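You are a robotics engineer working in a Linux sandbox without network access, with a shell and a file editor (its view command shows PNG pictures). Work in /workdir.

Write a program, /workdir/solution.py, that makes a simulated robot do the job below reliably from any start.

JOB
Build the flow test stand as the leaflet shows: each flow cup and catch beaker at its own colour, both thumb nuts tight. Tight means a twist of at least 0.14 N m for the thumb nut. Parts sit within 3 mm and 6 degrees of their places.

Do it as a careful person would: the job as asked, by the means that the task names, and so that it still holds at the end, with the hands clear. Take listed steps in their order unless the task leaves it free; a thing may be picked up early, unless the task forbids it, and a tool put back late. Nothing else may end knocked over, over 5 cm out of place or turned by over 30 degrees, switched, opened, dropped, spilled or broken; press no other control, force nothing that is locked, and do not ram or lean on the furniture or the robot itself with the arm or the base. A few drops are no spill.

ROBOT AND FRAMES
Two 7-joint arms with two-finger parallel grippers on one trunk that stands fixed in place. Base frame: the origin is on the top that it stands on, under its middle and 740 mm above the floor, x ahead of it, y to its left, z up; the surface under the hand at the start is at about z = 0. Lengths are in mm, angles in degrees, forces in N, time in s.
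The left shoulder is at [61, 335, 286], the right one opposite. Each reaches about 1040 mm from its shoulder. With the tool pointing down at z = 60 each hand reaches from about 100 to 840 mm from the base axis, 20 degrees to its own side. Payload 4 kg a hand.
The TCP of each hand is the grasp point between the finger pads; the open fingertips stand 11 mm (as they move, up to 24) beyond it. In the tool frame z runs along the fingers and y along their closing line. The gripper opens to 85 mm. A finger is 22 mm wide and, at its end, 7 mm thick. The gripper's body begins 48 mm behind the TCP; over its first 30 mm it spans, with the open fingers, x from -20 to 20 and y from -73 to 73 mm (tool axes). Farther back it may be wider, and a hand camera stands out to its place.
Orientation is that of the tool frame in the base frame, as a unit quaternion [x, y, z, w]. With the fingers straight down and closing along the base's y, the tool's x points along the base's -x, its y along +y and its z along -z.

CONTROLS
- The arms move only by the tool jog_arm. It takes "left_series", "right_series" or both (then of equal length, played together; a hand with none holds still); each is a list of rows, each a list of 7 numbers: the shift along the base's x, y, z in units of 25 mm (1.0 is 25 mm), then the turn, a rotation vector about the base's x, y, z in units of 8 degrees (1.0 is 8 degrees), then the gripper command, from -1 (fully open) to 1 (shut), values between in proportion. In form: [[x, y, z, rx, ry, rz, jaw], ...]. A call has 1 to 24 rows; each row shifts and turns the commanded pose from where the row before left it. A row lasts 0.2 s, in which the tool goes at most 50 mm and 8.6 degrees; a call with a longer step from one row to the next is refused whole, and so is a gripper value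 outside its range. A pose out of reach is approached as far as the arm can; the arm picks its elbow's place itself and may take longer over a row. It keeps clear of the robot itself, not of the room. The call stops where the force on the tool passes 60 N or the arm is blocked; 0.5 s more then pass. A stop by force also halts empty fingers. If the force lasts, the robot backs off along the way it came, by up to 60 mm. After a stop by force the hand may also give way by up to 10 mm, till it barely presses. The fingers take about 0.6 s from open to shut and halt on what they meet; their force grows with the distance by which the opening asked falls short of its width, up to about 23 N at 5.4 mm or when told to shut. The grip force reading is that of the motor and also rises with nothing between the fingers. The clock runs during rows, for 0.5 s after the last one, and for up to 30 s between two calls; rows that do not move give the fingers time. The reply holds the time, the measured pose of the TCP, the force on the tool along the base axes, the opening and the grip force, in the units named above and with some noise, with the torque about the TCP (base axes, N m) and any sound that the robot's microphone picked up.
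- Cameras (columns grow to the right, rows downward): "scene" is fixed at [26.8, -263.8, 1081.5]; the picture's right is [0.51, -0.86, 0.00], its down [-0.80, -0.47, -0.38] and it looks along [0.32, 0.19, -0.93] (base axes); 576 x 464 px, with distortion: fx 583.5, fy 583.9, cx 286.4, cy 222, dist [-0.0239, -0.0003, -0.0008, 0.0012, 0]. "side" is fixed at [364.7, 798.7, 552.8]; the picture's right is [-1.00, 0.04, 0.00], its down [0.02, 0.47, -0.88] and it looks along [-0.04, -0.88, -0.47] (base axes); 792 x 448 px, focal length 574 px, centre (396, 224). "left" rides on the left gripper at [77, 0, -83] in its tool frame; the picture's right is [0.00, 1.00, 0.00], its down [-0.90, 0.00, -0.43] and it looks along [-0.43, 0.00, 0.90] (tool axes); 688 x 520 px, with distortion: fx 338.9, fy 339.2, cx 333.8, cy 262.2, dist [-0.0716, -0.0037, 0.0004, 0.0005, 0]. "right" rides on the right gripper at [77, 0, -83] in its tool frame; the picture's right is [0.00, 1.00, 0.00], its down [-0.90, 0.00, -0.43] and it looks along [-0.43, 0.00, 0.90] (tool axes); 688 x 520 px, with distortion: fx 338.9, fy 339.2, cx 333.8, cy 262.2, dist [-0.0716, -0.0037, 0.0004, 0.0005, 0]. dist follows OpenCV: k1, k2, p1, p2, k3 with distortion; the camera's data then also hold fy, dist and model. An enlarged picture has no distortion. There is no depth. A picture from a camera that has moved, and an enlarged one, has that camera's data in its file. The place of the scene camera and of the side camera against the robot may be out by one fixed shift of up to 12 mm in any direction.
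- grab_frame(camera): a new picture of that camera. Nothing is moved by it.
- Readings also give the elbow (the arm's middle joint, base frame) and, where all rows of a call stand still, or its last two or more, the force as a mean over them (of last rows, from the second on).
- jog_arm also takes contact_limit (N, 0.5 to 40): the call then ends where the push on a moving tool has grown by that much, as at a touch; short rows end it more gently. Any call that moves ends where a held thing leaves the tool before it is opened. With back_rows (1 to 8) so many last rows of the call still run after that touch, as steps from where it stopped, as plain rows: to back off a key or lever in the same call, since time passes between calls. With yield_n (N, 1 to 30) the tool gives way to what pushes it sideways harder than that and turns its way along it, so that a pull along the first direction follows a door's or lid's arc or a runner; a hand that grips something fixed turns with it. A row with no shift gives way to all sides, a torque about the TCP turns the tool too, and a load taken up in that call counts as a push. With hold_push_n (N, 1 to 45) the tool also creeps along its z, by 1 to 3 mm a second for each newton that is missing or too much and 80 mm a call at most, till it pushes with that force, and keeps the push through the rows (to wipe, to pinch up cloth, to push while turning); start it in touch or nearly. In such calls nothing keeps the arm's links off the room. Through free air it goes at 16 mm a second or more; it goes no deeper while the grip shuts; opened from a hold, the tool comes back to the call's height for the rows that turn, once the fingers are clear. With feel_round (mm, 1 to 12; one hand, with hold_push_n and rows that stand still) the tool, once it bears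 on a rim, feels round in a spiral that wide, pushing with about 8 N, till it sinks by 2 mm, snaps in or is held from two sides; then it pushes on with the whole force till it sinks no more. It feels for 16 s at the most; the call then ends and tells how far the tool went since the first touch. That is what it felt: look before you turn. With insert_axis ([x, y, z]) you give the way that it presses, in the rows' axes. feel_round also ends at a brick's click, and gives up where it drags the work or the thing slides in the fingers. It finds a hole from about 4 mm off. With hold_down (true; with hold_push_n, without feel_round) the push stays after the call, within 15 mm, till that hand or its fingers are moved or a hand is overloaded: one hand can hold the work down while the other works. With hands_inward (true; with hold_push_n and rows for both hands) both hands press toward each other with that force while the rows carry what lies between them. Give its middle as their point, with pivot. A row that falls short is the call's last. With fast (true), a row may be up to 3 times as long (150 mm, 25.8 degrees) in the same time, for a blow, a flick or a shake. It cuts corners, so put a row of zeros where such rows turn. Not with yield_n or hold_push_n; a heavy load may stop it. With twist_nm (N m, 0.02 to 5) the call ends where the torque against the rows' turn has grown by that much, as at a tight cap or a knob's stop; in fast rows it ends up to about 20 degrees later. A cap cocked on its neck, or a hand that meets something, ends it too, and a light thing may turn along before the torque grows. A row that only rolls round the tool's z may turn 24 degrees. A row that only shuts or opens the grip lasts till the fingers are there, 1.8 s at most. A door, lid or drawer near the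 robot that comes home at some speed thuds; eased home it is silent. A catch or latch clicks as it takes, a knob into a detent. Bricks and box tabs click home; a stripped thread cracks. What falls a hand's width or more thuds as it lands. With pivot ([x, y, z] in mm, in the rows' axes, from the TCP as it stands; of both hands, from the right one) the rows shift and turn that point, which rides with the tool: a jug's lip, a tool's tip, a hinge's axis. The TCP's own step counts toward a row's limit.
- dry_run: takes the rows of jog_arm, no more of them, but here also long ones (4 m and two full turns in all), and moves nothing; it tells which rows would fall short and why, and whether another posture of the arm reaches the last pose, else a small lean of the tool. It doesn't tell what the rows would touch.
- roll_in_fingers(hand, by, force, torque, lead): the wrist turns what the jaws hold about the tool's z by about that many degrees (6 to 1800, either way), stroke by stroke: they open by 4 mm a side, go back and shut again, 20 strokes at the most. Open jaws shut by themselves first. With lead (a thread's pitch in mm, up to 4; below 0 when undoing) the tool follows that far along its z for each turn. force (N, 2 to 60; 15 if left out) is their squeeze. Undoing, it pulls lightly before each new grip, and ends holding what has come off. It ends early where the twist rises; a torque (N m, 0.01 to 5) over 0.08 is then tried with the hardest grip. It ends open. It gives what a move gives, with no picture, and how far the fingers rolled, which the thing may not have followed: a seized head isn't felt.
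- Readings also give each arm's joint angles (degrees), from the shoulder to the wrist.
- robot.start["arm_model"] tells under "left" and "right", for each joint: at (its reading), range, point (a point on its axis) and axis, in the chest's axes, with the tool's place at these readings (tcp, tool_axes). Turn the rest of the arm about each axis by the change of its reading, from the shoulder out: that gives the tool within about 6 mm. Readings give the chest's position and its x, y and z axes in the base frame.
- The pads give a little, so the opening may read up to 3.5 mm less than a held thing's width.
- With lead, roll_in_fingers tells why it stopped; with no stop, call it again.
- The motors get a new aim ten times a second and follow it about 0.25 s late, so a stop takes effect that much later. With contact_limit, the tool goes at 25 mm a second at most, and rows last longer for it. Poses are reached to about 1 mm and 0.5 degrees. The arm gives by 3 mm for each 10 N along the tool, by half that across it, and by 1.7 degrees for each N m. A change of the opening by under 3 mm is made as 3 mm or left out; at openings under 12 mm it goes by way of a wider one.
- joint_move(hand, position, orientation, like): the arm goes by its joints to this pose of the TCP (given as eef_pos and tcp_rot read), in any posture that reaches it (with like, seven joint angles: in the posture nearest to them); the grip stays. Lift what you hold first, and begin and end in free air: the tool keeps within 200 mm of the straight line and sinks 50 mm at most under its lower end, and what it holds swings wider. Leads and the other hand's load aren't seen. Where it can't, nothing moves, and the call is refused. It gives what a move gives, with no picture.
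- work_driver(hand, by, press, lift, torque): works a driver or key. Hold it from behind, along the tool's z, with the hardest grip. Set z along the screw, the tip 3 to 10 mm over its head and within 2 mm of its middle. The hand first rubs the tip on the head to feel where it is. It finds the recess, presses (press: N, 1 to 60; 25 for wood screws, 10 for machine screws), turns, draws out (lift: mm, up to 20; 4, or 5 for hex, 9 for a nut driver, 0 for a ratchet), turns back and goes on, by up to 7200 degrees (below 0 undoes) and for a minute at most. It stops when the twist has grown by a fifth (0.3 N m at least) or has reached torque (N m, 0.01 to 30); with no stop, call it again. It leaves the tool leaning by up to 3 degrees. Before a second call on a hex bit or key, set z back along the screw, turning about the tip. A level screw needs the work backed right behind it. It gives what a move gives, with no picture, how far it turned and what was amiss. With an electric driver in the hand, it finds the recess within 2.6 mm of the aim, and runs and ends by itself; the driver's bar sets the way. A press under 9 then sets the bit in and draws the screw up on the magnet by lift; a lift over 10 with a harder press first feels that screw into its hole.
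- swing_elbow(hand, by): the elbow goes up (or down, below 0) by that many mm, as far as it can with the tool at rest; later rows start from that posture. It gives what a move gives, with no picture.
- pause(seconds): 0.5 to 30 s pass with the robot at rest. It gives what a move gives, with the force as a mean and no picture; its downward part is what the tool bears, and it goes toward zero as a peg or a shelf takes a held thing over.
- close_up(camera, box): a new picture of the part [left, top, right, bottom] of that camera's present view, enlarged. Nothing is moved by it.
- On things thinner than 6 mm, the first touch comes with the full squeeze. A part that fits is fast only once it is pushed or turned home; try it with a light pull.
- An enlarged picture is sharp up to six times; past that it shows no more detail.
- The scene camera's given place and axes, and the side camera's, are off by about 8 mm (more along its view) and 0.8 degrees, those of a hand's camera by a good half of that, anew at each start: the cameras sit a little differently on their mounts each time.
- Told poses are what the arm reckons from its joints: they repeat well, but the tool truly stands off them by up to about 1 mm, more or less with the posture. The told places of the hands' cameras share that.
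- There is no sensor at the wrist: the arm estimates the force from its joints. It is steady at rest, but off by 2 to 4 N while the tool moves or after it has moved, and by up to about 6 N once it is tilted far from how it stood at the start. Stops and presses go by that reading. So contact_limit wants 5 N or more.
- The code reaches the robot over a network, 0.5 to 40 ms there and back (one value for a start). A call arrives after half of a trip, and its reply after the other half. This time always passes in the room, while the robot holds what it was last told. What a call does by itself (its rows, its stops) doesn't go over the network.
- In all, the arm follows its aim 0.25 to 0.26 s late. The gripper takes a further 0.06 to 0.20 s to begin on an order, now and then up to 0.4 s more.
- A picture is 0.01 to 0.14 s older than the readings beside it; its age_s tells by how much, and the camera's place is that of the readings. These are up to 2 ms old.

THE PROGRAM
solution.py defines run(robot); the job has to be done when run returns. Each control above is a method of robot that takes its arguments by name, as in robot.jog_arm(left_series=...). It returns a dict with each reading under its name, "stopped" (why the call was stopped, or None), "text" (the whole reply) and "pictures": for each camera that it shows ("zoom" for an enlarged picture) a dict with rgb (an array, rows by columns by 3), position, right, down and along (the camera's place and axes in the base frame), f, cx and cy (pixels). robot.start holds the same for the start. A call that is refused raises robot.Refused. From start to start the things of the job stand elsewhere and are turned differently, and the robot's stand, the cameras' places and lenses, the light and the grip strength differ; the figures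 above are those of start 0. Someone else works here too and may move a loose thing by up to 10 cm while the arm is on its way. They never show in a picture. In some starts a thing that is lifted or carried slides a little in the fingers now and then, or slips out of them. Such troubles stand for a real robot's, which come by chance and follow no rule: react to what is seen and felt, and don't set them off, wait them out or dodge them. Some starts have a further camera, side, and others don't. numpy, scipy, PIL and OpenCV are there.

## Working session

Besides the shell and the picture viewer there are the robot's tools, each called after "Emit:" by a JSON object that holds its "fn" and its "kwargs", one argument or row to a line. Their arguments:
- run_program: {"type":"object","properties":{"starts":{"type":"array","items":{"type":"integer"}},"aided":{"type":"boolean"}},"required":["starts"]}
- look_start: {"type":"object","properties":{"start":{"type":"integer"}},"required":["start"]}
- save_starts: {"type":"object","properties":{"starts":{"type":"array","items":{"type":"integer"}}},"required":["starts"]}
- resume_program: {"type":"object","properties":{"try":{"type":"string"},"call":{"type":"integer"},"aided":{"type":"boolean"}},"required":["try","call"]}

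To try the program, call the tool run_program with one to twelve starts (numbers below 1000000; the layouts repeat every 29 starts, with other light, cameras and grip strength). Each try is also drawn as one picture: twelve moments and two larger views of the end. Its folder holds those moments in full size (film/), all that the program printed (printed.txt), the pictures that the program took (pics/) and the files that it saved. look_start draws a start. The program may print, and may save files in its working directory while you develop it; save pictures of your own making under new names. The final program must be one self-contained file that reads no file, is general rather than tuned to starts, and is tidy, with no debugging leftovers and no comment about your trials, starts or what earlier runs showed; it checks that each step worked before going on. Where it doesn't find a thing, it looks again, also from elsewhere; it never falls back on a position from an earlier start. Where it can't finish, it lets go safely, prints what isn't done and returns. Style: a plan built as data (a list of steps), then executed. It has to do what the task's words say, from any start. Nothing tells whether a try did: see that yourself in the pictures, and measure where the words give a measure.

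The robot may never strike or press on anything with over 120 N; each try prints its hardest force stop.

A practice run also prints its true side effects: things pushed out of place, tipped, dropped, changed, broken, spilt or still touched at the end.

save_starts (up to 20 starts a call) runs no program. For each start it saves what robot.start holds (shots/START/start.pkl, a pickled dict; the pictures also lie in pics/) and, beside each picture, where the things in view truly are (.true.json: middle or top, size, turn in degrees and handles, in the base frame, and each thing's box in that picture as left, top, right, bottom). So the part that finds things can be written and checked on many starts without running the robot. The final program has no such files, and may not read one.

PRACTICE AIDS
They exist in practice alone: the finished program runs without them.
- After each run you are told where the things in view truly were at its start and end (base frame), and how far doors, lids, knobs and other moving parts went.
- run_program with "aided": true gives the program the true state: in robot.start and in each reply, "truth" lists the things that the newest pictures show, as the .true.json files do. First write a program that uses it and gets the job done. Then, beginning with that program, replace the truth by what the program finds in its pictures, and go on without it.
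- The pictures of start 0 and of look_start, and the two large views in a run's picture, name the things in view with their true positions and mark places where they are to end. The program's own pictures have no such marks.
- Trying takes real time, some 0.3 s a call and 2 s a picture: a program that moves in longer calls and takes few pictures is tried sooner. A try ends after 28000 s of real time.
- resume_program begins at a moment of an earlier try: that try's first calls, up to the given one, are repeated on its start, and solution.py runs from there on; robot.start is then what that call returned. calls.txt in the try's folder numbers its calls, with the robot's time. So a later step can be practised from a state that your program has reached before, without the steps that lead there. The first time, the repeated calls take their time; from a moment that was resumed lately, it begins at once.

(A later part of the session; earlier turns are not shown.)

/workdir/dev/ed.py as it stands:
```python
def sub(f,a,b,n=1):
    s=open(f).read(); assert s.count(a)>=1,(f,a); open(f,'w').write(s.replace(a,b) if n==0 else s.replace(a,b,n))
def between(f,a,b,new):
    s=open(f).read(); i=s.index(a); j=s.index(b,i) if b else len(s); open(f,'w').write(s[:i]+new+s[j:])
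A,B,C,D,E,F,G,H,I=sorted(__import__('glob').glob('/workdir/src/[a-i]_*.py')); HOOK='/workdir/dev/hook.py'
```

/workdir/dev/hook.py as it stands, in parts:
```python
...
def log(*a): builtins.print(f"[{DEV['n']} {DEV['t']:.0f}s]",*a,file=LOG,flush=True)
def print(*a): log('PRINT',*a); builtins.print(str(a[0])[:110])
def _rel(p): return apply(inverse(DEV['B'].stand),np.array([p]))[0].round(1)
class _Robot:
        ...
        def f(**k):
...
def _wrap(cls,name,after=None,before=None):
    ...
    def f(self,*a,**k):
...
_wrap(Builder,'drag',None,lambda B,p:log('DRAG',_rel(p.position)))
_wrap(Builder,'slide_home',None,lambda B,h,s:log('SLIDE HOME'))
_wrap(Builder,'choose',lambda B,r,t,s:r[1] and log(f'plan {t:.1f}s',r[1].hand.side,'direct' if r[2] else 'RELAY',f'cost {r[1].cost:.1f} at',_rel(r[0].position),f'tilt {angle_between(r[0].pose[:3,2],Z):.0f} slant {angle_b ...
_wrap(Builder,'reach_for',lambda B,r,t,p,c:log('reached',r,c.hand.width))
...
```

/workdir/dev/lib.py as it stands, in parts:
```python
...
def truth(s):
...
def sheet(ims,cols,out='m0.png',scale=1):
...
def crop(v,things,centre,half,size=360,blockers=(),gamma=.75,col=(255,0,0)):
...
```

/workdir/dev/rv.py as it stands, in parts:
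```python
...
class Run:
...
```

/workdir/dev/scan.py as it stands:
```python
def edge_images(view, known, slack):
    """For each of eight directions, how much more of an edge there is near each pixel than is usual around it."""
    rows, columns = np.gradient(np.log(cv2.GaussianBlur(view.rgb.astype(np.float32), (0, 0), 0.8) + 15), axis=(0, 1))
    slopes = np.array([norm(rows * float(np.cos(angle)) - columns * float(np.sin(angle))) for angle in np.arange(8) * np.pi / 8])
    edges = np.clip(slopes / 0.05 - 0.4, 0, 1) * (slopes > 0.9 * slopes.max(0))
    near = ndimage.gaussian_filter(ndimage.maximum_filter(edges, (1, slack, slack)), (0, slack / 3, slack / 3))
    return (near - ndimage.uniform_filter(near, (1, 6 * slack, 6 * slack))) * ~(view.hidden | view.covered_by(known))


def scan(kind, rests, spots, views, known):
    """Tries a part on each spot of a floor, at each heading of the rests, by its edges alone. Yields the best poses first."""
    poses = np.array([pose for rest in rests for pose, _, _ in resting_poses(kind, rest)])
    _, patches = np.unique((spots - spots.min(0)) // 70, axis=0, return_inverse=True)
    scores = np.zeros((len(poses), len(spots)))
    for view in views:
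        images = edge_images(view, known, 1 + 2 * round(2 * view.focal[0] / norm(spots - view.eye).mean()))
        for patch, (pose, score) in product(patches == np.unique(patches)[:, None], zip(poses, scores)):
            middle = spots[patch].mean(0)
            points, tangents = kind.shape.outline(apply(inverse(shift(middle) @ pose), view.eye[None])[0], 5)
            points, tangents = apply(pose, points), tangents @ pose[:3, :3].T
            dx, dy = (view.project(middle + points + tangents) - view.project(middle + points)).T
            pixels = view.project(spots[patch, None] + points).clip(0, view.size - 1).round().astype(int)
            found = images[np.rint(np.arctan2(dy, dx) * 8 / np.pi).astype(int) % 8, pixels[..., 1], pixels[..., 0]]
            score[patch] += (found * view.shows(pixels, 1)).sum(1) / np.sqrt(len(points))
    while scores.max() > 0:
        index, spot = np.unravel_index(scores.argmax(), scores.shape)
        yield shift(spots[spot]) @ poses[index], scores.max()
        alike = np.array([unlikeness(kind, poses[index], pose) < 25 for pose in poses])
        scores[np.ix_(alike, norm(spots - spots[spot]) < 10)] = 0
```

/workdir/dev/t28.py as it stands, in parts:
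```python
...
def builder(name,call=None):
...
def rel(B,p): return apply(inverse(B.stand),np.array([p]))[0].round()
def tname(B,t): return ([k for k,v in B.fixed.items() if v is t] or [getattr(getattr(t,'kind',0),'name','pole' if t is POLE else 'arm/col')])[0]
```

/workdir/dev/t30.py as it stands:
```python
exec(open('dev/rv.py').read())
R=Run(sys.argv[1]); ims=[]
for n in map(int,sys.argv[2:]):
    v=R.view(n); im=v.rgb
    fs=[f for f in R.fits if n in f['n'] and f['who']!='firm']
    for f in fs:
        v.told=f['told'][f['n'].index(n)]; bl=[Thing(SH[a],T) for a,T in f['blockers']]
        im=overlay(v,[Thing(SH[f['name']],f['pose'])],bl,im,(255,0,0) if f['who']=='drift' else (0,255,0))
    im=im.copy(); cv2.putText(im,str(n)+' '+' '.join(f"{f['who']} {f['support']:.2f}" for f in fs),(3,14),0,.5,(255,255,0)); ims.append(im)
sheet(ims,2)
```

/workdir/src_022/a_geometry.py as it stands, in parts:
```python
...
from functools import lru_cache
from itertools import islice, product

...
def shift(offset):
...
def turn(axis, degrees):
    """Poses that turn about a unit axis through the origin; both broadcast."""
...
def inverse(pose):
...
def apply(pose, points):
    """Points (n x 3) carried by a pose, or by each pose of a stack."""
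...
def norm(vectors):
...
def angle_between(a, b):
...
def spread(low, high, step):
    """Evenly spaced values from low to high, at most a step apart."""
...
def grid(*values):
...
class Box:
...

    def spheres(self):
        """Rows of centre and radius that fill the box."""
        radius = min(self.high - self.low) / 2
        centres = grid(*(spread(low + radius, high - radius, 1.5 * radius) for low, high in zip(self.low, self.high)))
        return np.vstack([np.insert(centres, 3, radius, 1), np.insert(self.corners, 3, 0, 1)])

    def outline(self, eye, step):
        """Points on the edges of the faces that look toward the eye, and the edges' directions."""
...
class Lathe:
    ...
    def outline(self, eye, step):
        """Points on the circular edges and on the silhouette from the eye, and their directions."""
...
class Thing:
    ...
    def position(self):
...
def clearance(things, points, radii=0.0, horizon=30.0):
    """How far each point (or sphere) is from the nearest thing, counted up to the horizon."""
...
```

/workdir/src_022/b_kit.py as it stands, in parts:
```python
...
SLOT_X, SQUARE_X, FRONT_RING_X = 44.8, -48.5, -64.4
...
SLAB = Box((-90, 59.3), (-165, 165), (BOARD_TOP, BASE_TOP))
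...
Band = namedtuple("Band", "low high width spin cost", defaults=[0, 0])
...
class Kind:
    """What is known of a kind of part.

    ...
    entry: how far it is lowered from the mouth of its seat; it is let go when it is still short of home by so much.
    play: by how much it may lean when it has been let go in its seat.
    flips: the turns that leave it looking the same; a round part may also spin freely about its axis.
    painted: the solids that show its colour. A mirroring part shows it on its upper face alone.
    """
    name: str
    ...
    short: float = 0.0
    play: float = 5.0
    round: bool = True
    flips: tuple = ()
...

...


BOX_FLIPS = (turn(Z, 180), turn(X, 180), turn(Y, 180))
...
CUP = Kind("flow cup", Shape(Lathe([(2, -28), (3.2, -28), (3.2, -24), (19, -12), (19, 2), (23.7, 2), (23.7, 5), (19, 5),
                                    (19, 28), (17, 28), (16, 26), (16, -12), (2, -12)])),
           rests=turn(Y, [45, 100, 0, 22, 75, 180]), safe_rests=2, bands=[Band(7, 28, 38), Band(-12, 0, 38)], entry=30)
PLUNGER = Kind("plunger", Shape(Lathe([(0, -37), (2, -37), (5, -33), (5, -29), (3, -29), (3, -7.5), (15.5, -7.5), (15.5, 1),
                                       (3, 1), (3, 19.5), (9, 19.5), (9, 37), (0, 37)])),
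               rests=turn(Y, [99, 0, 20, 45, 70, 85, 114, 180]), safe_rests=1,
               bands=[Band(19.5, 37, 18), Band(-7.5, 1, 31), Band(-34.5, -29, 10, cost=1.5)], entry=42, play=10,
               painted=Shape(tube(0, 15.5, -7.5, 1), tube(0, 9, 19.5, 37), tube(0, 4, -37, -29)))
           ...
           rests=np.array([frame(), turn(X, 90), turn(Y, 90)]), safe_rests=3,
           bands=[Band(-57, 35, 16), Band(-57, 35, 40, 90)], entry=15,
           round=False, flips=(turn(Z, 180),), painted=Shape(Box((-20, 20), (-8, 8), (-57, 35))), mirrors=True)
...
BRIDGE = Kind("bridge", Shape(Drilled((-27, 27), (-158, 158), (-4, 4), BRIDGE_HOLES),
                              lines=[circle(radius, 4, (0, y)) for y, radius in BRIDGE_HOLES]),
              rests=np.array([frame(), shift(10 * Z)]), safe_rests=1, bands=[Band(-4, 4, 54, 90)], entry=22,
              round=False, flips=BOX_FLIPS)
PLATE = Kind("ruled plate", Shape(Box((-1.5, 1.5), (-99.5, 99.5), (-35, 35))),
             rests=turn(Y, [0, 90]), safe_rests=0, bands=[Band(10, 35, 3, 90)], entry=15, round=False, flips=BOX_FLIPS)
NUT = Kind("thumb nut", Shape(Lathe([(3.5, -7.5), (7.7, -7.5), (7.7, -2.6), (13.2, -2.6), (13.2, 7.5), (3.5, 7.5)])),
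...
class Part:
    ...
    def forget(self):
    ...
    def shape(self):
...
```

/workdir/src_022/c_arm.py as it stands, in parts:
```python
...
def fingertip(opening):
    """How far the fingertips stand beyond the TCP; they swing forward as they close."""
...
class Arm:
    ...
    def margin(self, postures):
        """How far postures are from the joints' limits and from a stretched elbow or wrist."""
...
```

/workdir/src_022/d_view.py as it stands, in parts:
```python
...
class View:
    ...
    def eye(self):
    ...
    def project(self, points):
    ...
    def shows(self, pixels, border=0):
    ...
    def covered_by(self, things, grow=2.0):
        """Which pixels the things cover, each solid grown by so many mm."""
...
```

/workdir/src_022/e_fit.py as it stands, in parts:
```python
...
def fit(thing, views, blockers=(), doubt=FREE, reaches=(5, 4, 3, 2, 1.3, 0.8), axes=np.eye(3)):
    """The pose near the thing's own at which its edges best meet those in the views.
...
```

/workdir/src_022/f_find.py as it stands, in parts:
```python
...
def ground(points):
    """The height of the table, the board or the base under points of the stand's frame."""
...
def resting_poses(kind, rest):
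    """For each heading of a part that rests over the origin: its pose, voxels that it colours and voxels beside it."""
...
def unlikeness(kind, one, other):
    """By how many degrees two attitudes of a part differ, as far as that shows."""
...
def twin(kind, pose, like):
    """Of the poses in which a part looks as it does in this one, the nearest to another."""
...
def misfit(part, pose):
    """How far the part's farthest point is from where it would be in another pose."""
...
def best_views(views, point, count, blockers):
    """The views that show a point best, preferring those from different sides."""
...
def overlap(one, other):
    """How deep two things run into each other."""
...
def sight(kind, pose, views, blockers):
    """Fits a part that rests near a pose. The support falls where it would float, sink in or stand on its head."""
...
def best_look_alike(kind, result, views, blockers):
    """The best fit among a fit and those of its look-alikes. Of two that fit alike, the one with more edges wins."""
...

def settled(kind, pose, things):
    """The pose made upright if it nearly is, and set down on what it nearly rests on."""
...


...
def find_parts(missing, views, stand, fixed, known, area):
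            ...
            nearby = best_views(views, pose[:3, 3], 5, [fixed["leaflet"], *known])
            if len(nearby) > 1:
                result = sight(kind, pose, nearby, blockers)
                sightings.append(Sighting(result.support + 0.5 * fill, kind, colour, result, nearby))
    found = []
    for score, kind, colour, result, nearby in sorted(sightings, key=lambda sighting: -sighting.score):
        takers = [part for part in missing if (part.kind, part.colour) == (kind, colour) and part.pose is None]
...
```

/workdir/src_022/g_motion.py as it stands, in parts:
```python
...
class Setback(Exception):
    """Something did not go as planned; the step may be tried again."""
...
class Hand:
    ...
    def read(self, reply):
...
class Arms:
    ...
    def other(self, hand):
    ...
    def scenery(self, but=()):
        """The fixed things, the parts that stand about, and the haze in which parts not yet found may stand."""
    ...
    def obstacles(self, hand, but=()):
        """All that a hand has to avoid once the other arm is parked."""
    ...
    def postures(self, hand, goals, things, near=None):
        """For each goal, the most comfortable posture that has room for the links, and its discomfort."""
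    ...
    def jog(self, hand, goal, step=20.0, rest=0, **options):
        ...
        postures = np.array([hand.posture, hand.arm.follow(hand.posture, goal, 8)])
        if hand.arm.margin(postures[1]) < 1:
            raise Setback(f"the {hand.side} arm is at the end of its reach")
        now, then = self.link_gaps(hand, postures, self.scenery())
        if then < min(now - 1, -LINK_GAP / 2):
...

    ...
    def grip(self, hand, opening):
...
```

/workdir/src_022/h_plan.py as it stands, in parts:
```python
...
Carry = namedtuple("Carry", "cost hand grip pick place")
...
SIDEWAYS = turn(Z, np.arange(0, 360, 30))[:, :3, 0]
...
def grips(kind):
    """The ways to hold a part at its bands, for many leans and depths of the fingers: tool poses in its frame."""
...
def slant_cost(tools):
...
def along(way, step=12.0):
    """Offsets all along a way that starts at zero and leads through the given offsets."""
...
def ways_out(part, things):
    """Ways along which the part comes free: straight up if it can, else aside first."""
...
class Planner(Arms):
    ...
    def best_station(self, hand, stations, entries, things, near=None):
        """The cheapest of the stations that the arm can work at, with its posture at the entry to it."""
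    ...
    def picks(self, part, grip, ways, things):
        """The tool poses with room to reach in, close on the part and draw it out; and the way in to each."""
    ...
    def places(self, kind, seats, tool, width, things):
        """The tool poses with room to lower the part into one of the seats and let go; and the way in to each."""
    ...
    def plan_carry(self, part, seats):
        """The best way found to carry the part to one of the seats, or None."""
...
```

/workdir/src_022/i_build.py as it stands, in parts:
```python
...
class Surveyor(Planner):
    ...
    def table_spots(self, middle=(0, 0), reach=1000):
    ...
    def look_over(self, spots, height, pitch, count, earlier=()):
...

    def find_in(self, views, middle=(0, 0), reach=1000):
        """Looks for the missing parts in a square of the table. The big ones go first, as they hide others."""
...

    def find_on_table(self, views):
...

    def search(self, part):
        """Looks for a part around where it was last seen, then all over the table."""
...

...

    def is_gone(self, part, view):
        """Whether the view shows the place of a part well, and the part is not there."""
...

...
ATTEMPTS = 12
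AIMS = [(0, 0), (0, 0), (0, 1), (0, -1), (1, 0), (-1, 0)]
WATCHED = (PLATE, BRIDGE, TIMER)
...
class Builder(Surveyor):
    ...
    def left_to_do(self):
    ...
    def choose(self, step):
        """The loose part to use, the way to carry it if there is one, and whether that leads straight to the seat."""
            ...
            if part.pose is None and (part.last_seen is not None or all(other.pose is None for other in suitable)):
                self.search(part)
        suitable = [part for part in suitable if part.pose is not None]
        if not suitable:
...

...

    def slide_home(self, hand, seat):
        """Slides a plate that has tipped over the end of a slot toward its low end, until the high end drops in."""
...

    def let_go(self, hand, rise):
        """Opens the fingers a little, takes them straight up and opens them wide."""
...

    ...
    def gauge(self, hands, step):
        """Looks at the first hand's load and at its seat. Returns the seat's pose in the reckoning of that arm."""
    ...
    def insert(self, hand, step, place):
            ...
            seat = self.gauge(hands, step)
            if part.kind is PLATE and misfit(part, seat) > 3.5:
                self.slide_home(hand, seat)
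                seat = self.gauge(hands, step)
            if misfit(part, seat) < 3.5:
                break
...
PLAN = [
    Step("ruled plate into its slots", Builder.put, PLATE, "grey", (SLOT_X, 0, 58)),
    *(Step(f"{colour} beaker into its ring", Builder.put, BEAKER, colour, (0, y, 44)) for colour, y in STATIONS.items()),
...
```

```bash
cd /workdir && python3 - <<'E'
exec(open('/workdir/dev/lib.py').read())
for t in truth(3):
    if 'plate' in t['name'] or 'bridge' in t['name']: print(t)
E
grep -B12 'lowered 7.9' runs/022_start77/log.txt | cut -c1-150; python3 dev/t30.py 022_start77 $(grep -B6 'lowered 7.9' runs/022_start77/log.txt | head -1 | sed -E 's/^\[([0-9]+) .*/\1/' | awk '{print $1-1, $1}')
```

```text
{'name': 'cup bridge', 'centre': [493.0, 10.0, 23.0], 'size': [316.0, 54.0, 8.0], 'yaw': -90.0, 'tilt': 0, 'foot_top_z': [19.0, 27.0], 'box': [-1, 171, 247, 223]}
{'name': 'ruled plate', 'centre': [373.0, -380.0, 44.0], 'size': [199.0, 3.0, 70.0], 'yaw': 0.0, 'tilt': 0, 'foot_top_z': [9.0, 79.0]}
[91 214s]     slid plate 2v sup 0.82 n 393 [-0.3  0.1 -0.2 -0.1  0.  -0.1]
[91 214s]     against_base plate 1v sup 0.88 n 66 [-0.1  0.  -0.   0.  -0.  -0.1]
[91 214s]     against_base plate 1v sup 0.85 n 325 [-0.  -0.3  0.1 -0.1 -0.   0.1]
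[91 214s]   gauge misfit 28.9 [-0.2 -0.9 28.3  0.3 -0.   0.1]
[94 215s]     drift base 1v sup 0.86 n 677 [-0.42  0.11  0.09 -0.   -0.    0.02]
[94 215s]     drift base 1v sup 0.66 n 899 [ 0.13  0.17 -0.14 -0.    0.   -0.01]
[94 215s]     firm plate 2v sup 0.82 n 393 [-0. -0. -0.  0.  0. -0.]
[94 215s]     slid plate 2v sup 0.80 n 391 [-0.3  0.  -0.7 -0.1 -0.2  0. ]
[94 215s]     against_base plate 1v sup 0.88 n 66 [-0.  -0.  -0.   0.  -0.  -0.1]
[94 215s]     against_base plate 1v sup 0.82 n 325 [-0.2 -0.1  0.1 -0.1  0.   0.1]
[94 215s]   gauge misfit 22.8 [-0.1  0.4 22.5 -0.2  0.   0.1]
[99 223s] jog_arm STOP stopped in row 11 (right hand): the force on the tool changed by as much as was asked; the commanded pose now  [-0.3, 1.0, 0.1]
[99 223s] lowered 7.9 off [0.73 0.4 ]
```

View /workdir/m0.png

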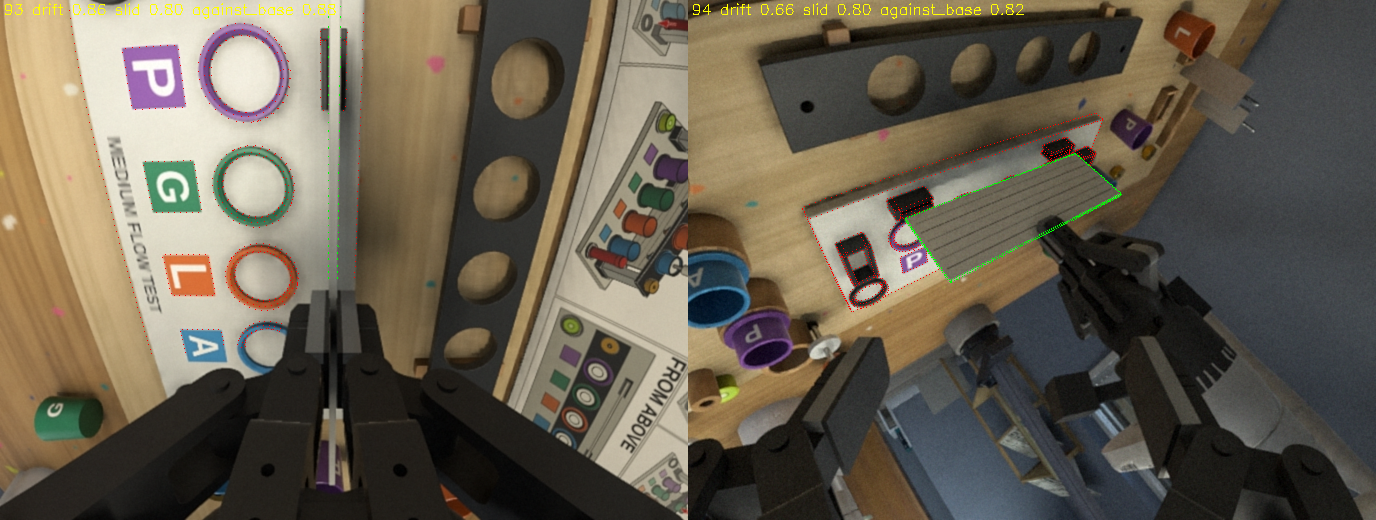

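```bash
cd /workdir && for r in 022_start77 022_start98 022_start91; do grep -A42 'SLIDE' runs/$r/log.txt | grep -E 'gauge|lowered|SLIDE' | head -5| cut -c1-110; n=$(grep SLIDE runs/$r/log.txt | head -1 | sed -E 's/^\[([0-9]+) .*/\1/'); awk -v n=$n '$1>=n-4&&$1<=n+7{print $1,$2,$4,$5,$6,$7,$8}' runs/$r/moves.txt; done
```

```text
[102 224s] SLIDE HOME
[108 231s]   gauge misfit 10.9 [ 0.4 -1.6  5.8  2.7  0.2  0.1]
[115 237s]   gauge misfit 33.7 [ 0.3  1.8 23.7  5.5 -0.2 -0.1]
[120 241s]   gauge misfit 23.0 [ 0.2  0.4 22.1  0.5 -0.1  0.1]
[122 246s] lowered 0.0 off [0.48 0.17]
98 220.2 right [392.6, 11.0, 131.1] 2.7
99 222.9 right [393.4, 10.7, 115.6] 2.7
100 224.2 right [393.8, 10.8, 115.6] 3.0
103 226.4 right [393.8, 10.0, 115.5] 2.7
104 227.9 right [393.6, 8.2, 115.8] 2.7
105 229.4 right [393.1, 6.3, 113.3] 2.7
106 230.9 right [393.1, 6.4, 112.3] 3.0
109 233.0 right [392.9, -0.1, 130.4] 2.7
[97 219s] SLIDE HOME
[103 226s]   gauge misfit 10.0 [ 0.6 -2.3  4.6  2.6  0.1  0.1]
[110 232s]   gauge misfit 33.2 [-0.3  2.3 23.4  5.3 -0.3  0.2]
[115 236s]   gauge misfit 22.3 [ 0.1  0.  22.3  0.  -0.2  0.2]
[120 244s] lowered -0.0 off [0.4  0.11]
93 215.1 right [393.4, 60.0, 125.1] 2.7
94 218.0 right [393.6, 59.8, 109.5] 2.7
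95 219.3 right [393.7, 60.7, 109.7] 2.7
98 221.3 right [393.5, 59.8, 109.6] 2.7
99 222.8 right [393.6, 56.3, 109.3] 2.7
100 224.3 right [393.5, 56.4, 106.8] 2.7
101 225.9 right [393.4, 56.5, 106.0] 3.3
104 228.0 right [393.3, 50.0, 123.9] 2.7
[145 333s] SLIDE HOME
[151 340s]   gauge misfit 13.7 [ 0.7 -3.   6.4  3.6  0.1  0.3]
[157 345s]   gauge misfit 26.2 [ 0.2  1.3 22.4  2.1 -0.7 -0. ]
[162 349s]   gauge misfit 24.5 [ 0.3  0.5 23.3 -0.6 -0.3 -0. ]
[165 355s] lowered -0.2 off [ 0.4  -0.04]
141 328.8 right [392.4, -90.5, 121.7] 2.9
142 331.4 right [392.1, -91.1, 110.2] 2.9
143 332.7 right [392.2, -91.2, 107.6] 2.9
146 334.9 right [392.1, -91.6, 106.3] 2.9
147 336.4 right [392.2, -94.9, 106.2] 2.9
148 337.9 right [392.2, -95.3, 104.3] 2.9
149 339.5 right [392.2, -95.8, 105.1] 3.2
152 341.6 right [391.9, -99.4, 121.9] 2.9
```

```bash
cd /workdir && cat > dev/p1.py <<'E'
exec(open('dev/ed.py').read())
sub(G,'''        if hand.arm.margin(postures[1]) < 1:
            raise Setback(f"the {hand.side} arm is at the end of its reach")
''','''        now, then = hand.arm.margin(postures)
        if then < min(now - 3, 1):
            raise Setback(f"the {hand.side} arm is at the end of its reach")
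''')
sub(B,'''    play: by how much it may lean when it has been let go in its seat.
''','''    leeway: how far off it may be when it is let go, for its seat to take it the rest of the way.
    play: by how much it may lean when it has been let go in its seat.
''')
sub(B,'''    play: float = 5.0
''','''    leeway: float = 3.5
    play: float = 5.0
''')
sub(B,'''bands=[Band(7, 28, 38), Band(-12, 0, 38)], entry=30)''','''bands=[Band(7, 28, 38), Band(-12, 0, 38)], entry=30,
           leeway=6)''')
sub(B,'entry=42, play=10,','entry=42, leeway=7.5, play=10,')
sub(B,'Band(-57, 35, 40, 90)], entry=15,','Band(-57, 35, 40, 90)], entry=15, leeway=5.5,')
sub(B,'''bands=[Band(10, 35, 3, 90)], entry=15, round=False, flips=BOX_FLIPS)''','''bands=[Band(10, 35, 3, 90)], entry=15, leeway=5,
             round=False, flips=BOX_FLIPS)''')
between(I,'    def slide_home','    def let_go','')
sub(I,'''            if part.kind is PLATE and misfit(part, seat) > 3.5:
                self.slide_home(hand, seat)
                seat = self.gauge(hands, step)
            if misfit(part, seat) < 3.5:''','''            if misfit(part, seat) < part.kind.leeway:''')
sub(I,'AIMS = [(0, 0), (0, 0), (0, 1), (0, -1), (1, 0), (-1, 0)]','AIMS = [(0, 0), (0, 0), (0, -1), (0, 1), (1, 0), (-1, 0)]')
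sub(I,'(SLOT_X, 0, 58)','(SLOT_X, -0.5, 58)')
sub(HOOK,"_wrap(Builder,'slide_home',None,lambda B,h,s:log('SLIDE HOME'))\n","_wrap(Builder,'search_stand',lambda B,r,t,p,*a:log(f'SEARCH STAND {t:.0f}s',None if p.pose is None else (_rel(p.position),angle_between(p.pose[:3,2],Z).round())))\n")
sub(F,'''def settled(kind''','''def edge_images(view, known, slack):
    """For each of eight directions, how much more of an edge there is within slack of each pixel than is usual there."""
    down, right = np.gradient(np.log(cv2.GaussianBlur(view.rgb.astype(np.float32), (0, 0), 0.8) + 15), axis=(0, 1))
    slopes = np.array([norm(down * cos - right * sin) for cos, sin in turn(Z, np.arange(8) * 22.5)[:, :2, 0].tolist()])
    edges = np.clip(slopes / 0.05 - 0.4, 0, 1) * (slopes > 0.9 * slopes.max(0))
    width = np.array([0, 1, 1]) * (2 * round(slack) + 1)
    near = ndimage.gaussian_filter(ndimage.maximum_filter(edges, width), width / 3)
    return (near - ndimage.uniform_filter(near, 6 * width)) * ~(view.hidden | view.covered_by(known))


def scan(kind, rests, spots, views, known):
    """Tries a part by its edges alone on each spot of a floor, in so many of its rests. Yields poses, the best first."""
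    poses = np.reshape([pose for rest in range(rests) for pose, _, _ in resting_poses(kind, rest)], (-1, 4, 4))
    known = [part for part in known if apply(part.pose, part.shape.bounds.corners)[:, 2].max() > spots[:, 2].max() + 10]
    patches = (spots - spots.min(0)) // 70 @ [1, 100, 0]
    scores = np.zeros((len(poses), len(spots)))
    for view in views:
        images = edge_images(view, known, 2 * view.focal[0] / norm(spots - view.eye).mean())
        for patch, (pose, score) in product(patches == np.unique(patches)[:, None], zip(poses, scores)):
            middle = spots[patch].mean(0)
            points, tangents = kind.shape.outline(apply(inverse(pose), view.eye[None] - middle)[0], 5)
            points, ahead = apply(pose, points), apply(pose, points + tangents)
            right, down = (view.project(middle + ahead) - view.project(middle + points)).T
            pixels = view.project(spots[patch, None] + points).clip(0, view.size - 1).round().astype(int)
            found = images[np.rint(np.arctan2(down, right) * 8 / np.pi).astype(int) % 8, pixels[..., 1], pixels[..., 0]]
            score[patch] += (found * view.shows(pixels, 1)).sum(1) / np.sqrt(len(points))
    while scores.max(initial=0) > 0:
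        index, spot = np.unravel_index(scores.argmax(), scores.shape)
        yield shift(spots[spot]) @ poses[index]
        scores[np.ix_([unlikeness(kind, poses[index], pose) < 25 for pose in poses], norm(spots - spots[spot]) < 10)] = 0


def settled(kind''')
between(I,'    def search(self, part)','    def is_gone','''    def search(self, part, seats):
        """Looks for a part around where it was last seen, then on the stand, then all over the table."""
        if part.last_seen is not None:
            middle, views = apply(inverse(self.stand), part.last_seen[None])[0], []
            for reach, height in ((130, 200), (220, 240)):
                if part.pose is None:
                    views += self.look_over(self.table_spots(middle, reach), height, 70, 4, views)
                    self.find_in(views, middle, reach + 40)
        if part.pose is None:
            self.search_stand(part, seats)
        if part.pose is None:
            self.find_on_table(self.look_over(self.table_spots(), 270, 100, 12))
        part.last_seen = None

    def search_stand(self, part, seats):
        """Looks for a part that has dropped into one of the seats, or onto the base or the bridge."""
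        kind, known, things = part.kind, self.known(), self.scenery()
        views = self.look_over(self.table_spots((0, 0), 170), 260, 70, 6)
        floors = [apply(self.stand, SLAB.top(4))]
        floors += [apply(twin(BRIDGE, bridge.pose, self.stand), bridge.shape.bounds.top(4) - sunk * Z)
                   for bridge in known if bridge.kind is BRIDGE for sunk in (0, 8)]
        best = 0.55
        for pose in chain(seats, *(islice(scan(kind, kind.safe_rests, spots, views, known), 6) for spots in floors)):
            nearby = best_views(views, pose[:3, 3], 5, known)
            if len(nearby) > 1 and all(overlap(Thing(kind.shape, pose), other) < 6 for other in known if kind is not PLUNGER):
                result = best_look_alike(kind, sight(kind, pose, nearby, things), nearby, things)
                if result.support > best:
                    best, part.pose, part.views = result.support, settled(kind, result.pose, things), nearby

    def confirm(self, part, view):
        """Corrects the pose of a part that lies loose from a close view, and from earlier ones unless it has moved."""
        kind, things = part.kind, self.scenery([part])

        def fitted(pose, views):
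            pose = best_look_alike(kind, sight(kind, pose, views, things), views, things).pose
            return fit(Thing(kind.shape, settled(kind, pose, things)), [view], things, (3, 3, 0.1, 0.2, 0.2, 0.5), (2, 1.3, 0.8))

        part.views = [view, *part.views[:4]]
        result = fitted(part.pose, part.views)
        if result.edges < 20:
            return
        if result.support < 0.7:
            spots = apply(inverse(self.stand), part.position[None]) + grid(spread(-20, 20, 4), spread(-20, 20, 4), [0])
            spots[:, 2] = ground(spots)
            others = scan(kind, len(kind.rests), apply(self.stand, spots), [view], self.known([part]))
            alone = max((fitted(pose, [view]) for pose in [part.pose, *islice(others, 3)]), key=lambda result: result.support)
            if alone.support > result.support + 0.1:
                result, part.views = alone, [view]
        if result.support < 0.45:
            part.forget()
            raise Setback(f"the {kind.name} is not where it was")
        part.pose = twin(kind, settled(kind, result.pose, things), part.pose)

''')
sub(I,'''    def find_in(self''','''    def known(self, but=()):
        return [thing for thing in self.scenery(but) if thing in self.parts]

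    def find_in(self''')
sub(A,'''    def spheres(self):''','''    def top(self, step):
        return grid(spread(self.low[0], self.high[0], step), spread(self.low[1], self.high[1], step), [self.high[2]])

    def spheres(self):''')
sub(A,'from itertools import islice, product','from itertools import chain, islice, product')
sub(C,'chain','links',0)
sub(I,'''                self.search(part)
''','''                self.search(part, [self.seat(other) for other in self.left_to_do() if other.kind is part.kind is step.kind])
''')
E
python3 dev/p1.py; grep -n 'links' src/c_arm.py
```

```text
64:        links, points, axes = np.eye(4), [], []
66:            links = links @ turns[..., i, :, :]
67:            points.append(links[..., :3, :3] @ self.points[i] + links[..., :3, 3])
68:            axes.append(links[..., :3, :3] @ self.axes[i])
69:        return np.stack(points, -2), np.stack(axes, -2), links @ self.tool
113:        links = [(0, np.linspace(0.4, 1, 7), 56), (1, np.linspace(0.12, 1, 8), 52), (2, [0.5, 1], 46)]
114:        centres = [stations[i] + (stations[i + 1] - stations[i]) * share for i, shares, _ in links for share in shares]
115:        return np.stack(centres, -2), np.array([radius for _, shares, radius in links for _ in shares], float)
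```

```bash
cd /workdir && cat > dev/p2.py <<'E'
exec(open('dev/ed.py').read())
sub(I,'''            if len(nearby) > 1 and all(overlap(Thing(kind.shape, pose), other) < 6 for other in known if kind is not PLUNGER):
                result = best_look_alike(kind, sight(kind, pose, nearby, things), nearby, things)
                if result.support > best:
''','''            if len(nearby) > 1:
                result = best_look_alike(kind, sight(kind, pose, nearby, things), nearby, things)
                taken = any(overlap(Thing(kind.shape, result.pose), other) > 3 for other in known if other.kind is kind)
                if result.support > best and not taken:
''')
sub(I,'other.kind is part.kind is step.kind','other.kind is part.kind')
sub(C,'''        links, points, axes = np.eye(4), [], []
''','''        link, points, axes = np.eye(4), [], []
''')
sub(C,'''            links = links @ turns[..., i, :, :]
            points.append(links[..., :3, :3] @ self.points[i] + links[..., :3, 3])
            axes.append(links[..., :3, :3] @ self.axes[i])
        return np.stack(points, -2), np.stack(axes, -2), links @ self.tool''','''            link = link @ turns[..., i, :, :]
            points.append(link[..., :3, :3] @ self.points[i] + link[..., :3, 3])
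            axes.append(link[..., :3, :3] @ self.axes[i])
        return np.stack(points, -2), np.stack(axes, -2), link @ self.tool''')
E
python3 dev/p2.py
cat > dev/t46.py <<'E'
# offline search_stand with recorded views
exec(open('dev/t28.py').read())
def go(run,call,ns,kind,colour):
    B,step,R=builder(run,call); part=[p for p in B.parts if p.kind is kind and p.colour==colour and p.pose is None][0]
    vs=[R.view(n) for n in ns]; B.look_over=lambda *a:vs; t0=time.time()
    B.search_stand(part,[B.seat(o) for o in B.left_to_do() if o.kind is kind])
    print(run,None if part.pose is None else (rel(B,part.position),angle_between(part.pose[:3,2],Z)),time.time()-t0)
    if part.pose is not None:
        ims.extend(crop(v,[part],part.position,60,220) for v in part.views[:3])
        t0=time.time(); p,c,d=B.choose(step); print(d,c and (c.hand.side,c.cost,c.grip.width,angle_between(c.pick.tool[:3,2],-Z),c.pick.way),time.time()-t0)
ims=[]
R=Run('022_start74'); print([(s['n'],s['step']) for s in R.states if 700<s['n']<900]); print([f['views'] for f in R.finds][3:8])
go('022_start78',661,[665,668,671,675,678,681,684,687],PLUNGER,'grey')
n=[s['n'] for s in R.states if s['n']>742][0]
go('022_start74',n,[x for x in sorted(R.vd) if x>n][:8],CUP,'orange')
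sheet(ims,6)
E
python3 dev/t46.py
```

```text
[(761, 'orange cup into the bridge'), (879, 'orange cup into the bridge')]
[[628, 631, 634, 640, 643, 646, 649, 652, 658, 662, 665, 668], [675, 678, 681, 684], [765, 768, 771, 774], [765, 768, 771, 774, 777, 781, 785, 789], [792, 795, 798, 804, 807, 810, 813, 816, 822, 826, 829, 832]]
022_start78 (array([-35.,  76.,  39.]), np.float64(98.34591438766726)) 28.343509912490845
False ('right', np.float64(9.176700257303526), 31, np.float64(16.07628166636876), array([[ 0.,  0., 97.]])) 41.0180606842041
022_start74 None 89.52929282188416
```

View /workdir/m0.png

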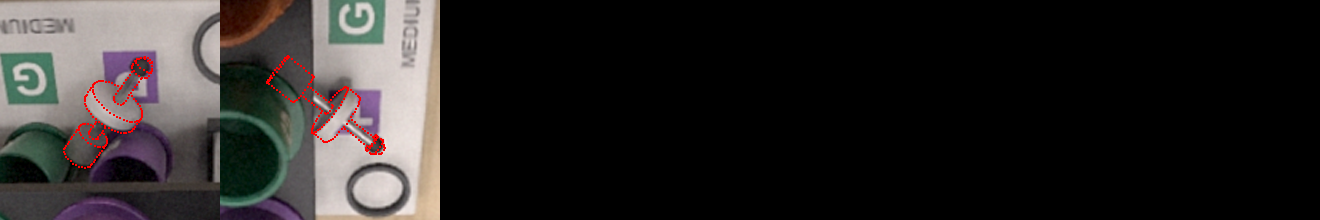

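```bash
cd /workdir && cat > dev/t47.py <<'E'
exec(open('dev/t28.py').read())
B,step,R=builder('022_start74',761); vs=[R.view(n) for n in (765,768,771,774,777,781)]; kind=CUP; known=B.known(); things=B.scenery(); ims=[]
bridge=[p for p in known if p.kind is BRIDGE][0]
for sunk in (0,8):
    spots=apply(twin(BRIDGE, bridge.pose, B.stand), bridge.shape.bounds.top(4) - sunk * Z)
    for pose in islice(scan(kind,2,spots,vs,known),6):
        near=best_views(vs,pose[:3,3],5,known); r=sight(kind,pose,near,things); f=fit(Thing(kind.shape, pose), near, things, (8, 8, 4, 12, 12, 12), (5, 4, 3, 2, 1.3, 1))
        print(rel(B,pose[:3,3]),len(near),round(r.support,2),round(f.support,2),rel(B,r.pose[:3,3]),angle_between(r.pose[:3,2],Z).round())
        ims.append(crop(near[0],[Thing(kind.shape,r.pose)],r.pose[:3,3],60,220))
sheet(ims,6)
E
python3 dev/t47.py
```

```text
[ -0. -22. 147.] 4 0.41 0.41 [ -1. -21. 146.] 98.0
[ -8. -82. 147.] 4 0.35 0.36 [ -8. -84. 149.] 100.0
[  4. -38. 147.] 4 0.4 0.4 [  4. -37. 147.] 100.0
[ -0. -30. 145.] 4 0.39 0.39 [ -0. -30. 143.] 48.0
[  4.   2. 147.] 2 0.44 0.44 [  4.   4. 149.] 102.0
[ -4. -30. 147.] 4 0.39 0.39 [ -4. -27. 146.] 106.0
[ -0. -18. 139.] 4 0.5 0.5 [ -1. -17. 140.] 100.0
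[  0. -38. 139.] 5 0.39 0.42 [  0. -37. 138.] 98.0
[ -4. -18. 139.] 4 0.44 0.44 [ -4. -18. 139.] 101.0
[ -4. -22. 137.] 4 0.43 0.43 [ -3. -23. 139.] 47.0
[ -0. -26. 139.] 4 0.33 0.41 [ -2. -26. 139.] 105.0
[ -4. -30. 139.] 4 0.4 0.47 [ -2. -29. 138.] 95.0
```

View /workdir/m0.png

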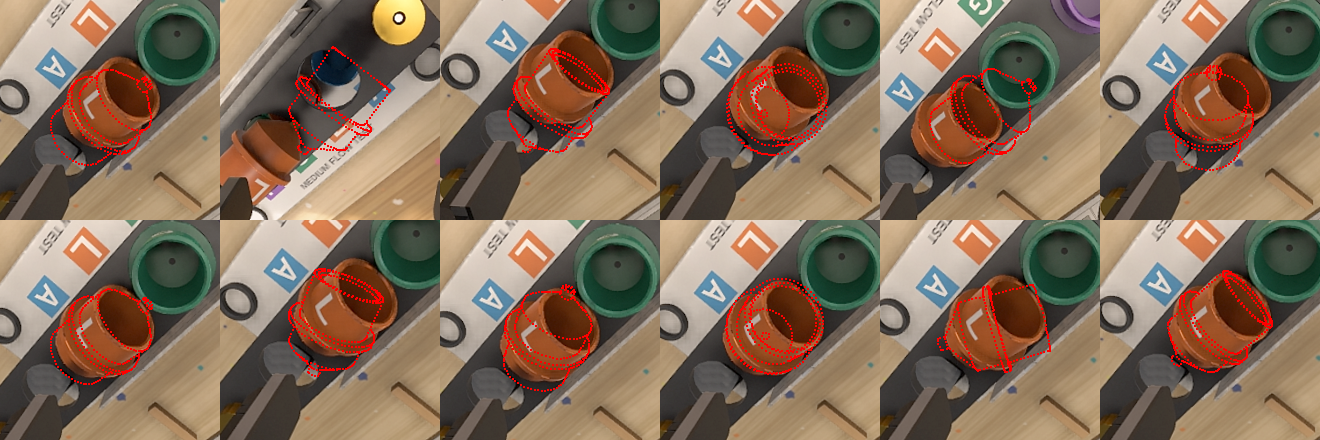

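```bash
cd /workdir && cat > dev/p3.py <<'E'
exec(open('dev/ed.py').read())
sub(F,'''def scan(kind, rests, spots, views, known):
    """Tries a part by its edges alone on each spot of a floor, in so many of its rests. Yields poses, the best first."""
    poses = np.reshape([pose for rest in range(rests) for pose, _, _ in resting_poses(kind, rest)], (-1, 4, 4))
''','''def scan(kind, spots, views, known):
    """Tries a part by its edges alone in each attitude on each spot of a floor. Yields the poses, the best first."""
    poses = [pose for rest in range(len(kind.rests)) for pose, _, _ in resting_poses(kind, rest)]
''')
sub(F,'// 70 @','// 85 @'); sub(F,'scores.max(initial=0)','scores.max()')
sub(I,'scan(kind, kind.safe_rests, spots','scan(kind, spots'); sub(I,'scan(kind, len(kind.rests), apply','scan(kind, apply')
sub(I,'.top(4)','.top(5)',0)
E
python3 dev/p3.py; sed -i 's/t0=time.time(); p,c,d=B.choose(step)/B.parts=[p for p in B.parts if p is part or p.kind is not kind or p in B.built.values()]; t0=time.time(); p,c,d=B.choose(step)/; s/\[665,668,671,675,678,681,684,687\]/[665,668,671,675,678,681]/; s/x>n\]\[:8\]/x>n][:6]/' dev/t46.py; python3 dev/t46.py
```

```text
[(761, 'orange cup into the bridge'), (879, 'orange cup into the bridge')]
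[[628, 631, 634, 640, 643, 646, 649, 652, 658, 662, 665, 668], [675, 678, 681, 684], [765, 768, 771, 774], [765, 768, 771, 774, 777, 781, 785, 789], [792, 795, 798, 804, 807, 810, 813, 816, 822, 826, 829, 832]]
022_start78 (array([-35.,  77.,  38.]), np.float64(98.25533541845593)) 53.03999447822571
False None 36.00742793083191
022_start74 (array([ -2., -28., 139.]), np.float64(68.69701563464726)) 56.52731513977051
True ('left', np.float64(3.3479983618707734), 38, np.float64(23.697015634647236), array([[ 0.,  0., 85.]])) 0.8182365894317627
```

```bash
cd /workdir && cat > dev/t48.py <<'E'
exec(open('dev/t28.py').read())
B,step,R=builder('022_start78',661); kind=PLUNGER; part=[p for p in B.parts if p.kind is kind and p.pose is None][0]
if not os.path.exists('dev/p78.npy'):
    vs=[R.view(n) for n in [665,668,671,675,678,681]]; B.look_over=lambda *a:vs; B.search_stand(part,[]); np.save('dev/p78.npy',part.pose)
part.pose=np.load('dev/p78.npy'); things=B.scenery([part]); print(rel(B,part.position),part.pose[:3,2])
skin=apply(part.pose,part.shape.skin(3)); print({tname(B,t):round(clearance([t],skin).min(),1) for t in things if clearance([t],skin).min()<10})
ways=ways_out(part,things); print(ways)
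for reach,rise in ((12, 20), (35, 25), (35, 3), (80, 3)):
  for side in SIDEWAYS[4:8]:
    way=np.array([reach * side + rise * Z, reach * side + 97*Z]); off=along(way,6); g=clearance(things,skin+off[:,None]).min(1); print(reach,rise,side[:2],g.round(0)[:24])
n=0
for g in grips(kind):
    st,_=B.picks(part,g,ways,things) if ways else ([],[])
    n+=len(st)
print(n)
E
python3 dev/t48.py
```

```text
[-35.  77.  38.] [ 0.77 -0.62 -0.14]
{'base': np.float64(-0.0), 'catch beaker': np.float64(2.9)}
[array([[-35.,   0.,  25.],
       [-35.,   0.,  97.]]), array([[-35.,   0.,   3.],
       [-35.,   0.,  97.]]), array([[-69.28,  40.  ,   3.  ],
       [-69.28,  40.  ,  97.  ]]), array([[-80.,   0.,   3.],
       [-80.,   0.,  97.]])]
12 20 [-0.5   0.87] [-0.  2.  0. -1. -1. -1. -1. -1. -0.  4. 10. 11.  6.  2. -2. -4. -4. -4. -2.]
12 20 [-0.87  0.5 ] [-0.  3.  3.  3.  4.  4.  3.  3.  4.  8. 13. 14.  9.  4. -2. -4. -4. -4. -2.]
12 20 [-1.  0.] [-0.  4.  6.  7.  9.  9.  9.  8. 10. 12. 15. 12.  8.  4. -2. -4. -4. -4. -2.]
12 20 [-0.87 -0.5 ] [-0.  3.  3.  3.  4.  4.  4.  5.  5.  7. 11.  9.  4.  0. -2. -4. -4. -4. -2.]
35 25 [-0.5   0.87] [-0.  1. -1. -1. -1. -1. -1. -1. -1. -1. -0.  0.  4.  9. 11.  6.  2. -1. -3. -3. -3. -2.]
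35 25 [-0.87  0.5 ] [-0.  3.  4.  4.  5.  6.  8. 10. 12. 12. 12. 13. 16. 18. 20. 15. 10.  6.  5.  5.  5.  6.]
35 25 [-1.  0.] [-0.  3.  6.  9. 12. 16. 19. 21. 25. 25. 24. 25. 27. 27. 22. 17. 13. 11.  9.  9.  9. 11.]
35 25 [-0.87 -0.5 ] [-0.  1.  4.  5.  6.  8.  9. 11. 14. 14. 14. 15. 17. 19. 20. 15. 10.  6.  5.  5.  5.  7.]
35 3 [-0.5   0.87] [-0.  0. -1. -1. -2. -1.  0.  0. -0. -1. -1. -0. -0.  0.  5. 10. 10.  6.  1. -1. -3. -3. -4. -2.]
35 3 [-0.87  0.5 ] [-0.  0.  1.  1.  2.  2.  3.  3.  9. 13. 13. 12. 12. 14. 16. 19. 19. 14.  9.  6.  5.  5.  5.  6.]
35 3 [-1.  0.] [-0.  0.  1.  1.  2.  2.  3.  3.  9. 15. 21. 25. 24. 26. 28. 26. 21. 17. 13. 10.  9.  9.  9. 11.]
35 3 [-0.87 -0.5 ] [-0.  0.  1.  1.  2.  2.  3.  3.  9. 14. 14. 14. 14. 15. 18. 20. 19. 14.  9.  6.  5.  5.  5.  7.]
80 3 [-0.5   0.87] [-0. -0. -2. -1. -2. -1. -1. -0. -1. -2. -2. -2. -1. -2. -2. -2.  3.  9. 15. 21. 21. 21. 21. 21.]
80 3 [-0.87  0.5 ] [-0.  0.  0.  1.  1.  1.  1.  1.  2.  2.  2.  2.  4.  4.  4.  4. 10. 16. 22. 28. 30. 30. 30. 30.]
80 3 [-1.  0.] [-0.  0.  0.  1.  1.  1.  1.  1.  2.  2.  3.  4.  4.  4.  4.  4. 10. 16. 22. 28. 30. 30. 30. 30.]
80 3 [-0.87 -0.5 ] [-0.  0.  0.  1.  1.  1.  1.  1.  2.  2.  2.  2.  4.  4.  4.  4. 10. 16. 22. 28. 30. 30. 30. 30.]
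690
```

```bash
cd /workdir && cat >> dev/t48.py <<'E'
print(len(grips(kind)))
ok=[(i,g) for i,g in enumerate(grips(kind)) if B.picks(part,g,ways,things)[0]]
print(len(ok),Counter(g.width for i,g in ok))
reach=[(i,g,[B.best_station(h,*B.picks(part,g,ways,things),B.obstacles(h,[part])) for h in B.hands]) for i,g in ok]
reach=[(i,g,s) for i,g,s in reach if any(s)]; print(len(reach),Counter(g.width for i,g,s in reach))
stops=next(B.stops(part,B.seat(step)[:3,3])); print(rel(B,stops[0,:3,3]))
for i,g,s in reach[:40:3]:
    pl=B.places(kind,stops,g.tool,g.width,things); pd=B.places(kind,B.seat(step)[None],g.tool,g.width,things)
    print(i,g.width,round(g.cost,1),'lean',angle_between(g.tool[:3,2],-Z).round(),[x and (round(x.cost,1),angle_between(x.tool[:3,2],-Z).round()) for x in s],len(pl[0]),len(pd[0]))
print(B.plan_carry(part,stops) is not None)
E
python3 dev/t48.py | tail -19
```

```text
2305
259 Counter({10: 259})
88 Counter({10: 88})
[-200.  160.   15.]
1838 10 1.8 lean 150.0 [(np.float64(8.8), np.float64(53.0)), None] 1 0
1867 10 2.7 lean 135.0 [(np.float64(2.3), np.float64(37.0)), None] 10 0
1870 10 1.6 lean 135.0 [(np.float64(2.4), np.float64(37.0)), None] 9 0
1873 10 1.6 lean 135.0 [(np.float64(2.6), np.float64(37.0)), None] 2 0
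1876 10 1.5 lean 135.0 [(np.float64(1.7), np.float64(37.0)), None] 13 0
1879 10 1.6 lean 135.0 [(np.float64(1.7), np.float64(37.0)), None] 13 0
1882 10 2.2 lean 135.0 [(np.float64(1.7), np.float64(37.0)), None] 15 0
1885 10 1.5 lean 135.0 [(np.float64(1.7), np.float64(37.0)), None] 9 0
1888 10 2.0 lean 135.0 [(np.float64(1.7), np.float64(37.0)), None] 15 0
1891 10 1.5 lean 135.0 [(np.float64(2.5), np.float64(37.0)), None] 9 0
1894 10 2.2 lean 135.0 [(np.float64(1.7), np.float64(37.0)), None] 15 0
1897 10 1.6 lean 135.0 [(np.float64(2.7), np.float64(37.0)), None] 13 0
1900 10 2.0 lean 120.0 [(np.float64(3.9), np.float64(22.0)), None] 10 0
1903 10 1.6 lean 120.0 [(np.float64(4.9), np.float64(26.0)), None] 10 0
False
```

```bash
cd /workdir && cat > dev/p4.py <<'E'
exec(open('dev/ed.py').read())
between(H,'        corners = np.array([grid([-11','        best = Carry(np.inf','''        tips = np.array([grid([-11, 11], [-grip.width / 2 - 7, grip.width / 2 + 7], [fingertip(grip.width)]) for grip in options])

        def least_cost(poses, close_by):
            tools = poses[:, None, None] @ spun
            corners = apply(tools, tips[:, None])
            local = apply(inverse(self.stand), corners)
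            room = np.minimum(local[..., 2] - ground(local), clearance(close_by, corners, 0, 3) if close_by else 3)
            return np.where(room.min(-1) > self.least_gap, slant_cost(tools), np.inf).min((0, 2))

        bounds = least_cost(part.pose[None], things) + least_cost(seats, []) + [grip.cost for grip in options]
''')
E
python3 dev/p4.py; python3 dev/t48.py | tail -1; cat dev/t38.py; cat > dev/t49.py <<'E'
exec(open('dev/t28.py').read())
B,step,R=builder('022_start78',661); kind=PLUNGER; part=[p for p in B.parts if p.kind is kind and p.pose is None][0]
part.pose=np.load('dev/p78.npy'); B.parts=[p for p in B.parts if p is part or p.kind is not kind or p in B.built.values()]
t0=time.time(); p,c,d=B.choose(step); print(d,c and (c.hand.side,c.cost,c.grip.width,angle_between(c.pick.tool[:3,2],-Z),c.pick.way),time.time()-t0)
E
python3 dev/t49.py
```

```text
True
exec(open('dev/t28.py').read())
for a in sys.argv[1:]:
    name,call=a.split(':'); B,step,R=builder(name,int(call)); t0=time.time()
    B.search=lambda p: None
    try:
        part,c,direct=B.choose(step)
        print(a,step.text,'->',part.kind.name,rel(B,part.position),c.hand.side,'direct' if direct else 'RELAY',f'cost {c.cost:.1f} gap {B.least_gap} slant {angle_between(c.pick.tool[:3,2],-Z):.0f}/{angle_between(c.place.tool[:3,2],-Z):.0f} w{c.grip.width} open {c.pick.opening}',c.pick.way.round().tolist(),rel(B,c.place.tool[:3,3]),f'{time.time()-t0:.0f}s')
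    except Setback as e: print(a,step.text,e,f'{time.time()-t0:.0f}s')
False ('right', np.float64(10.739786665464841), 10, np.float64(25.889117348680248), array([[-35.,   0.,  25.],
       [-35.,   0.,  97.]])) 90.89163136482239
```

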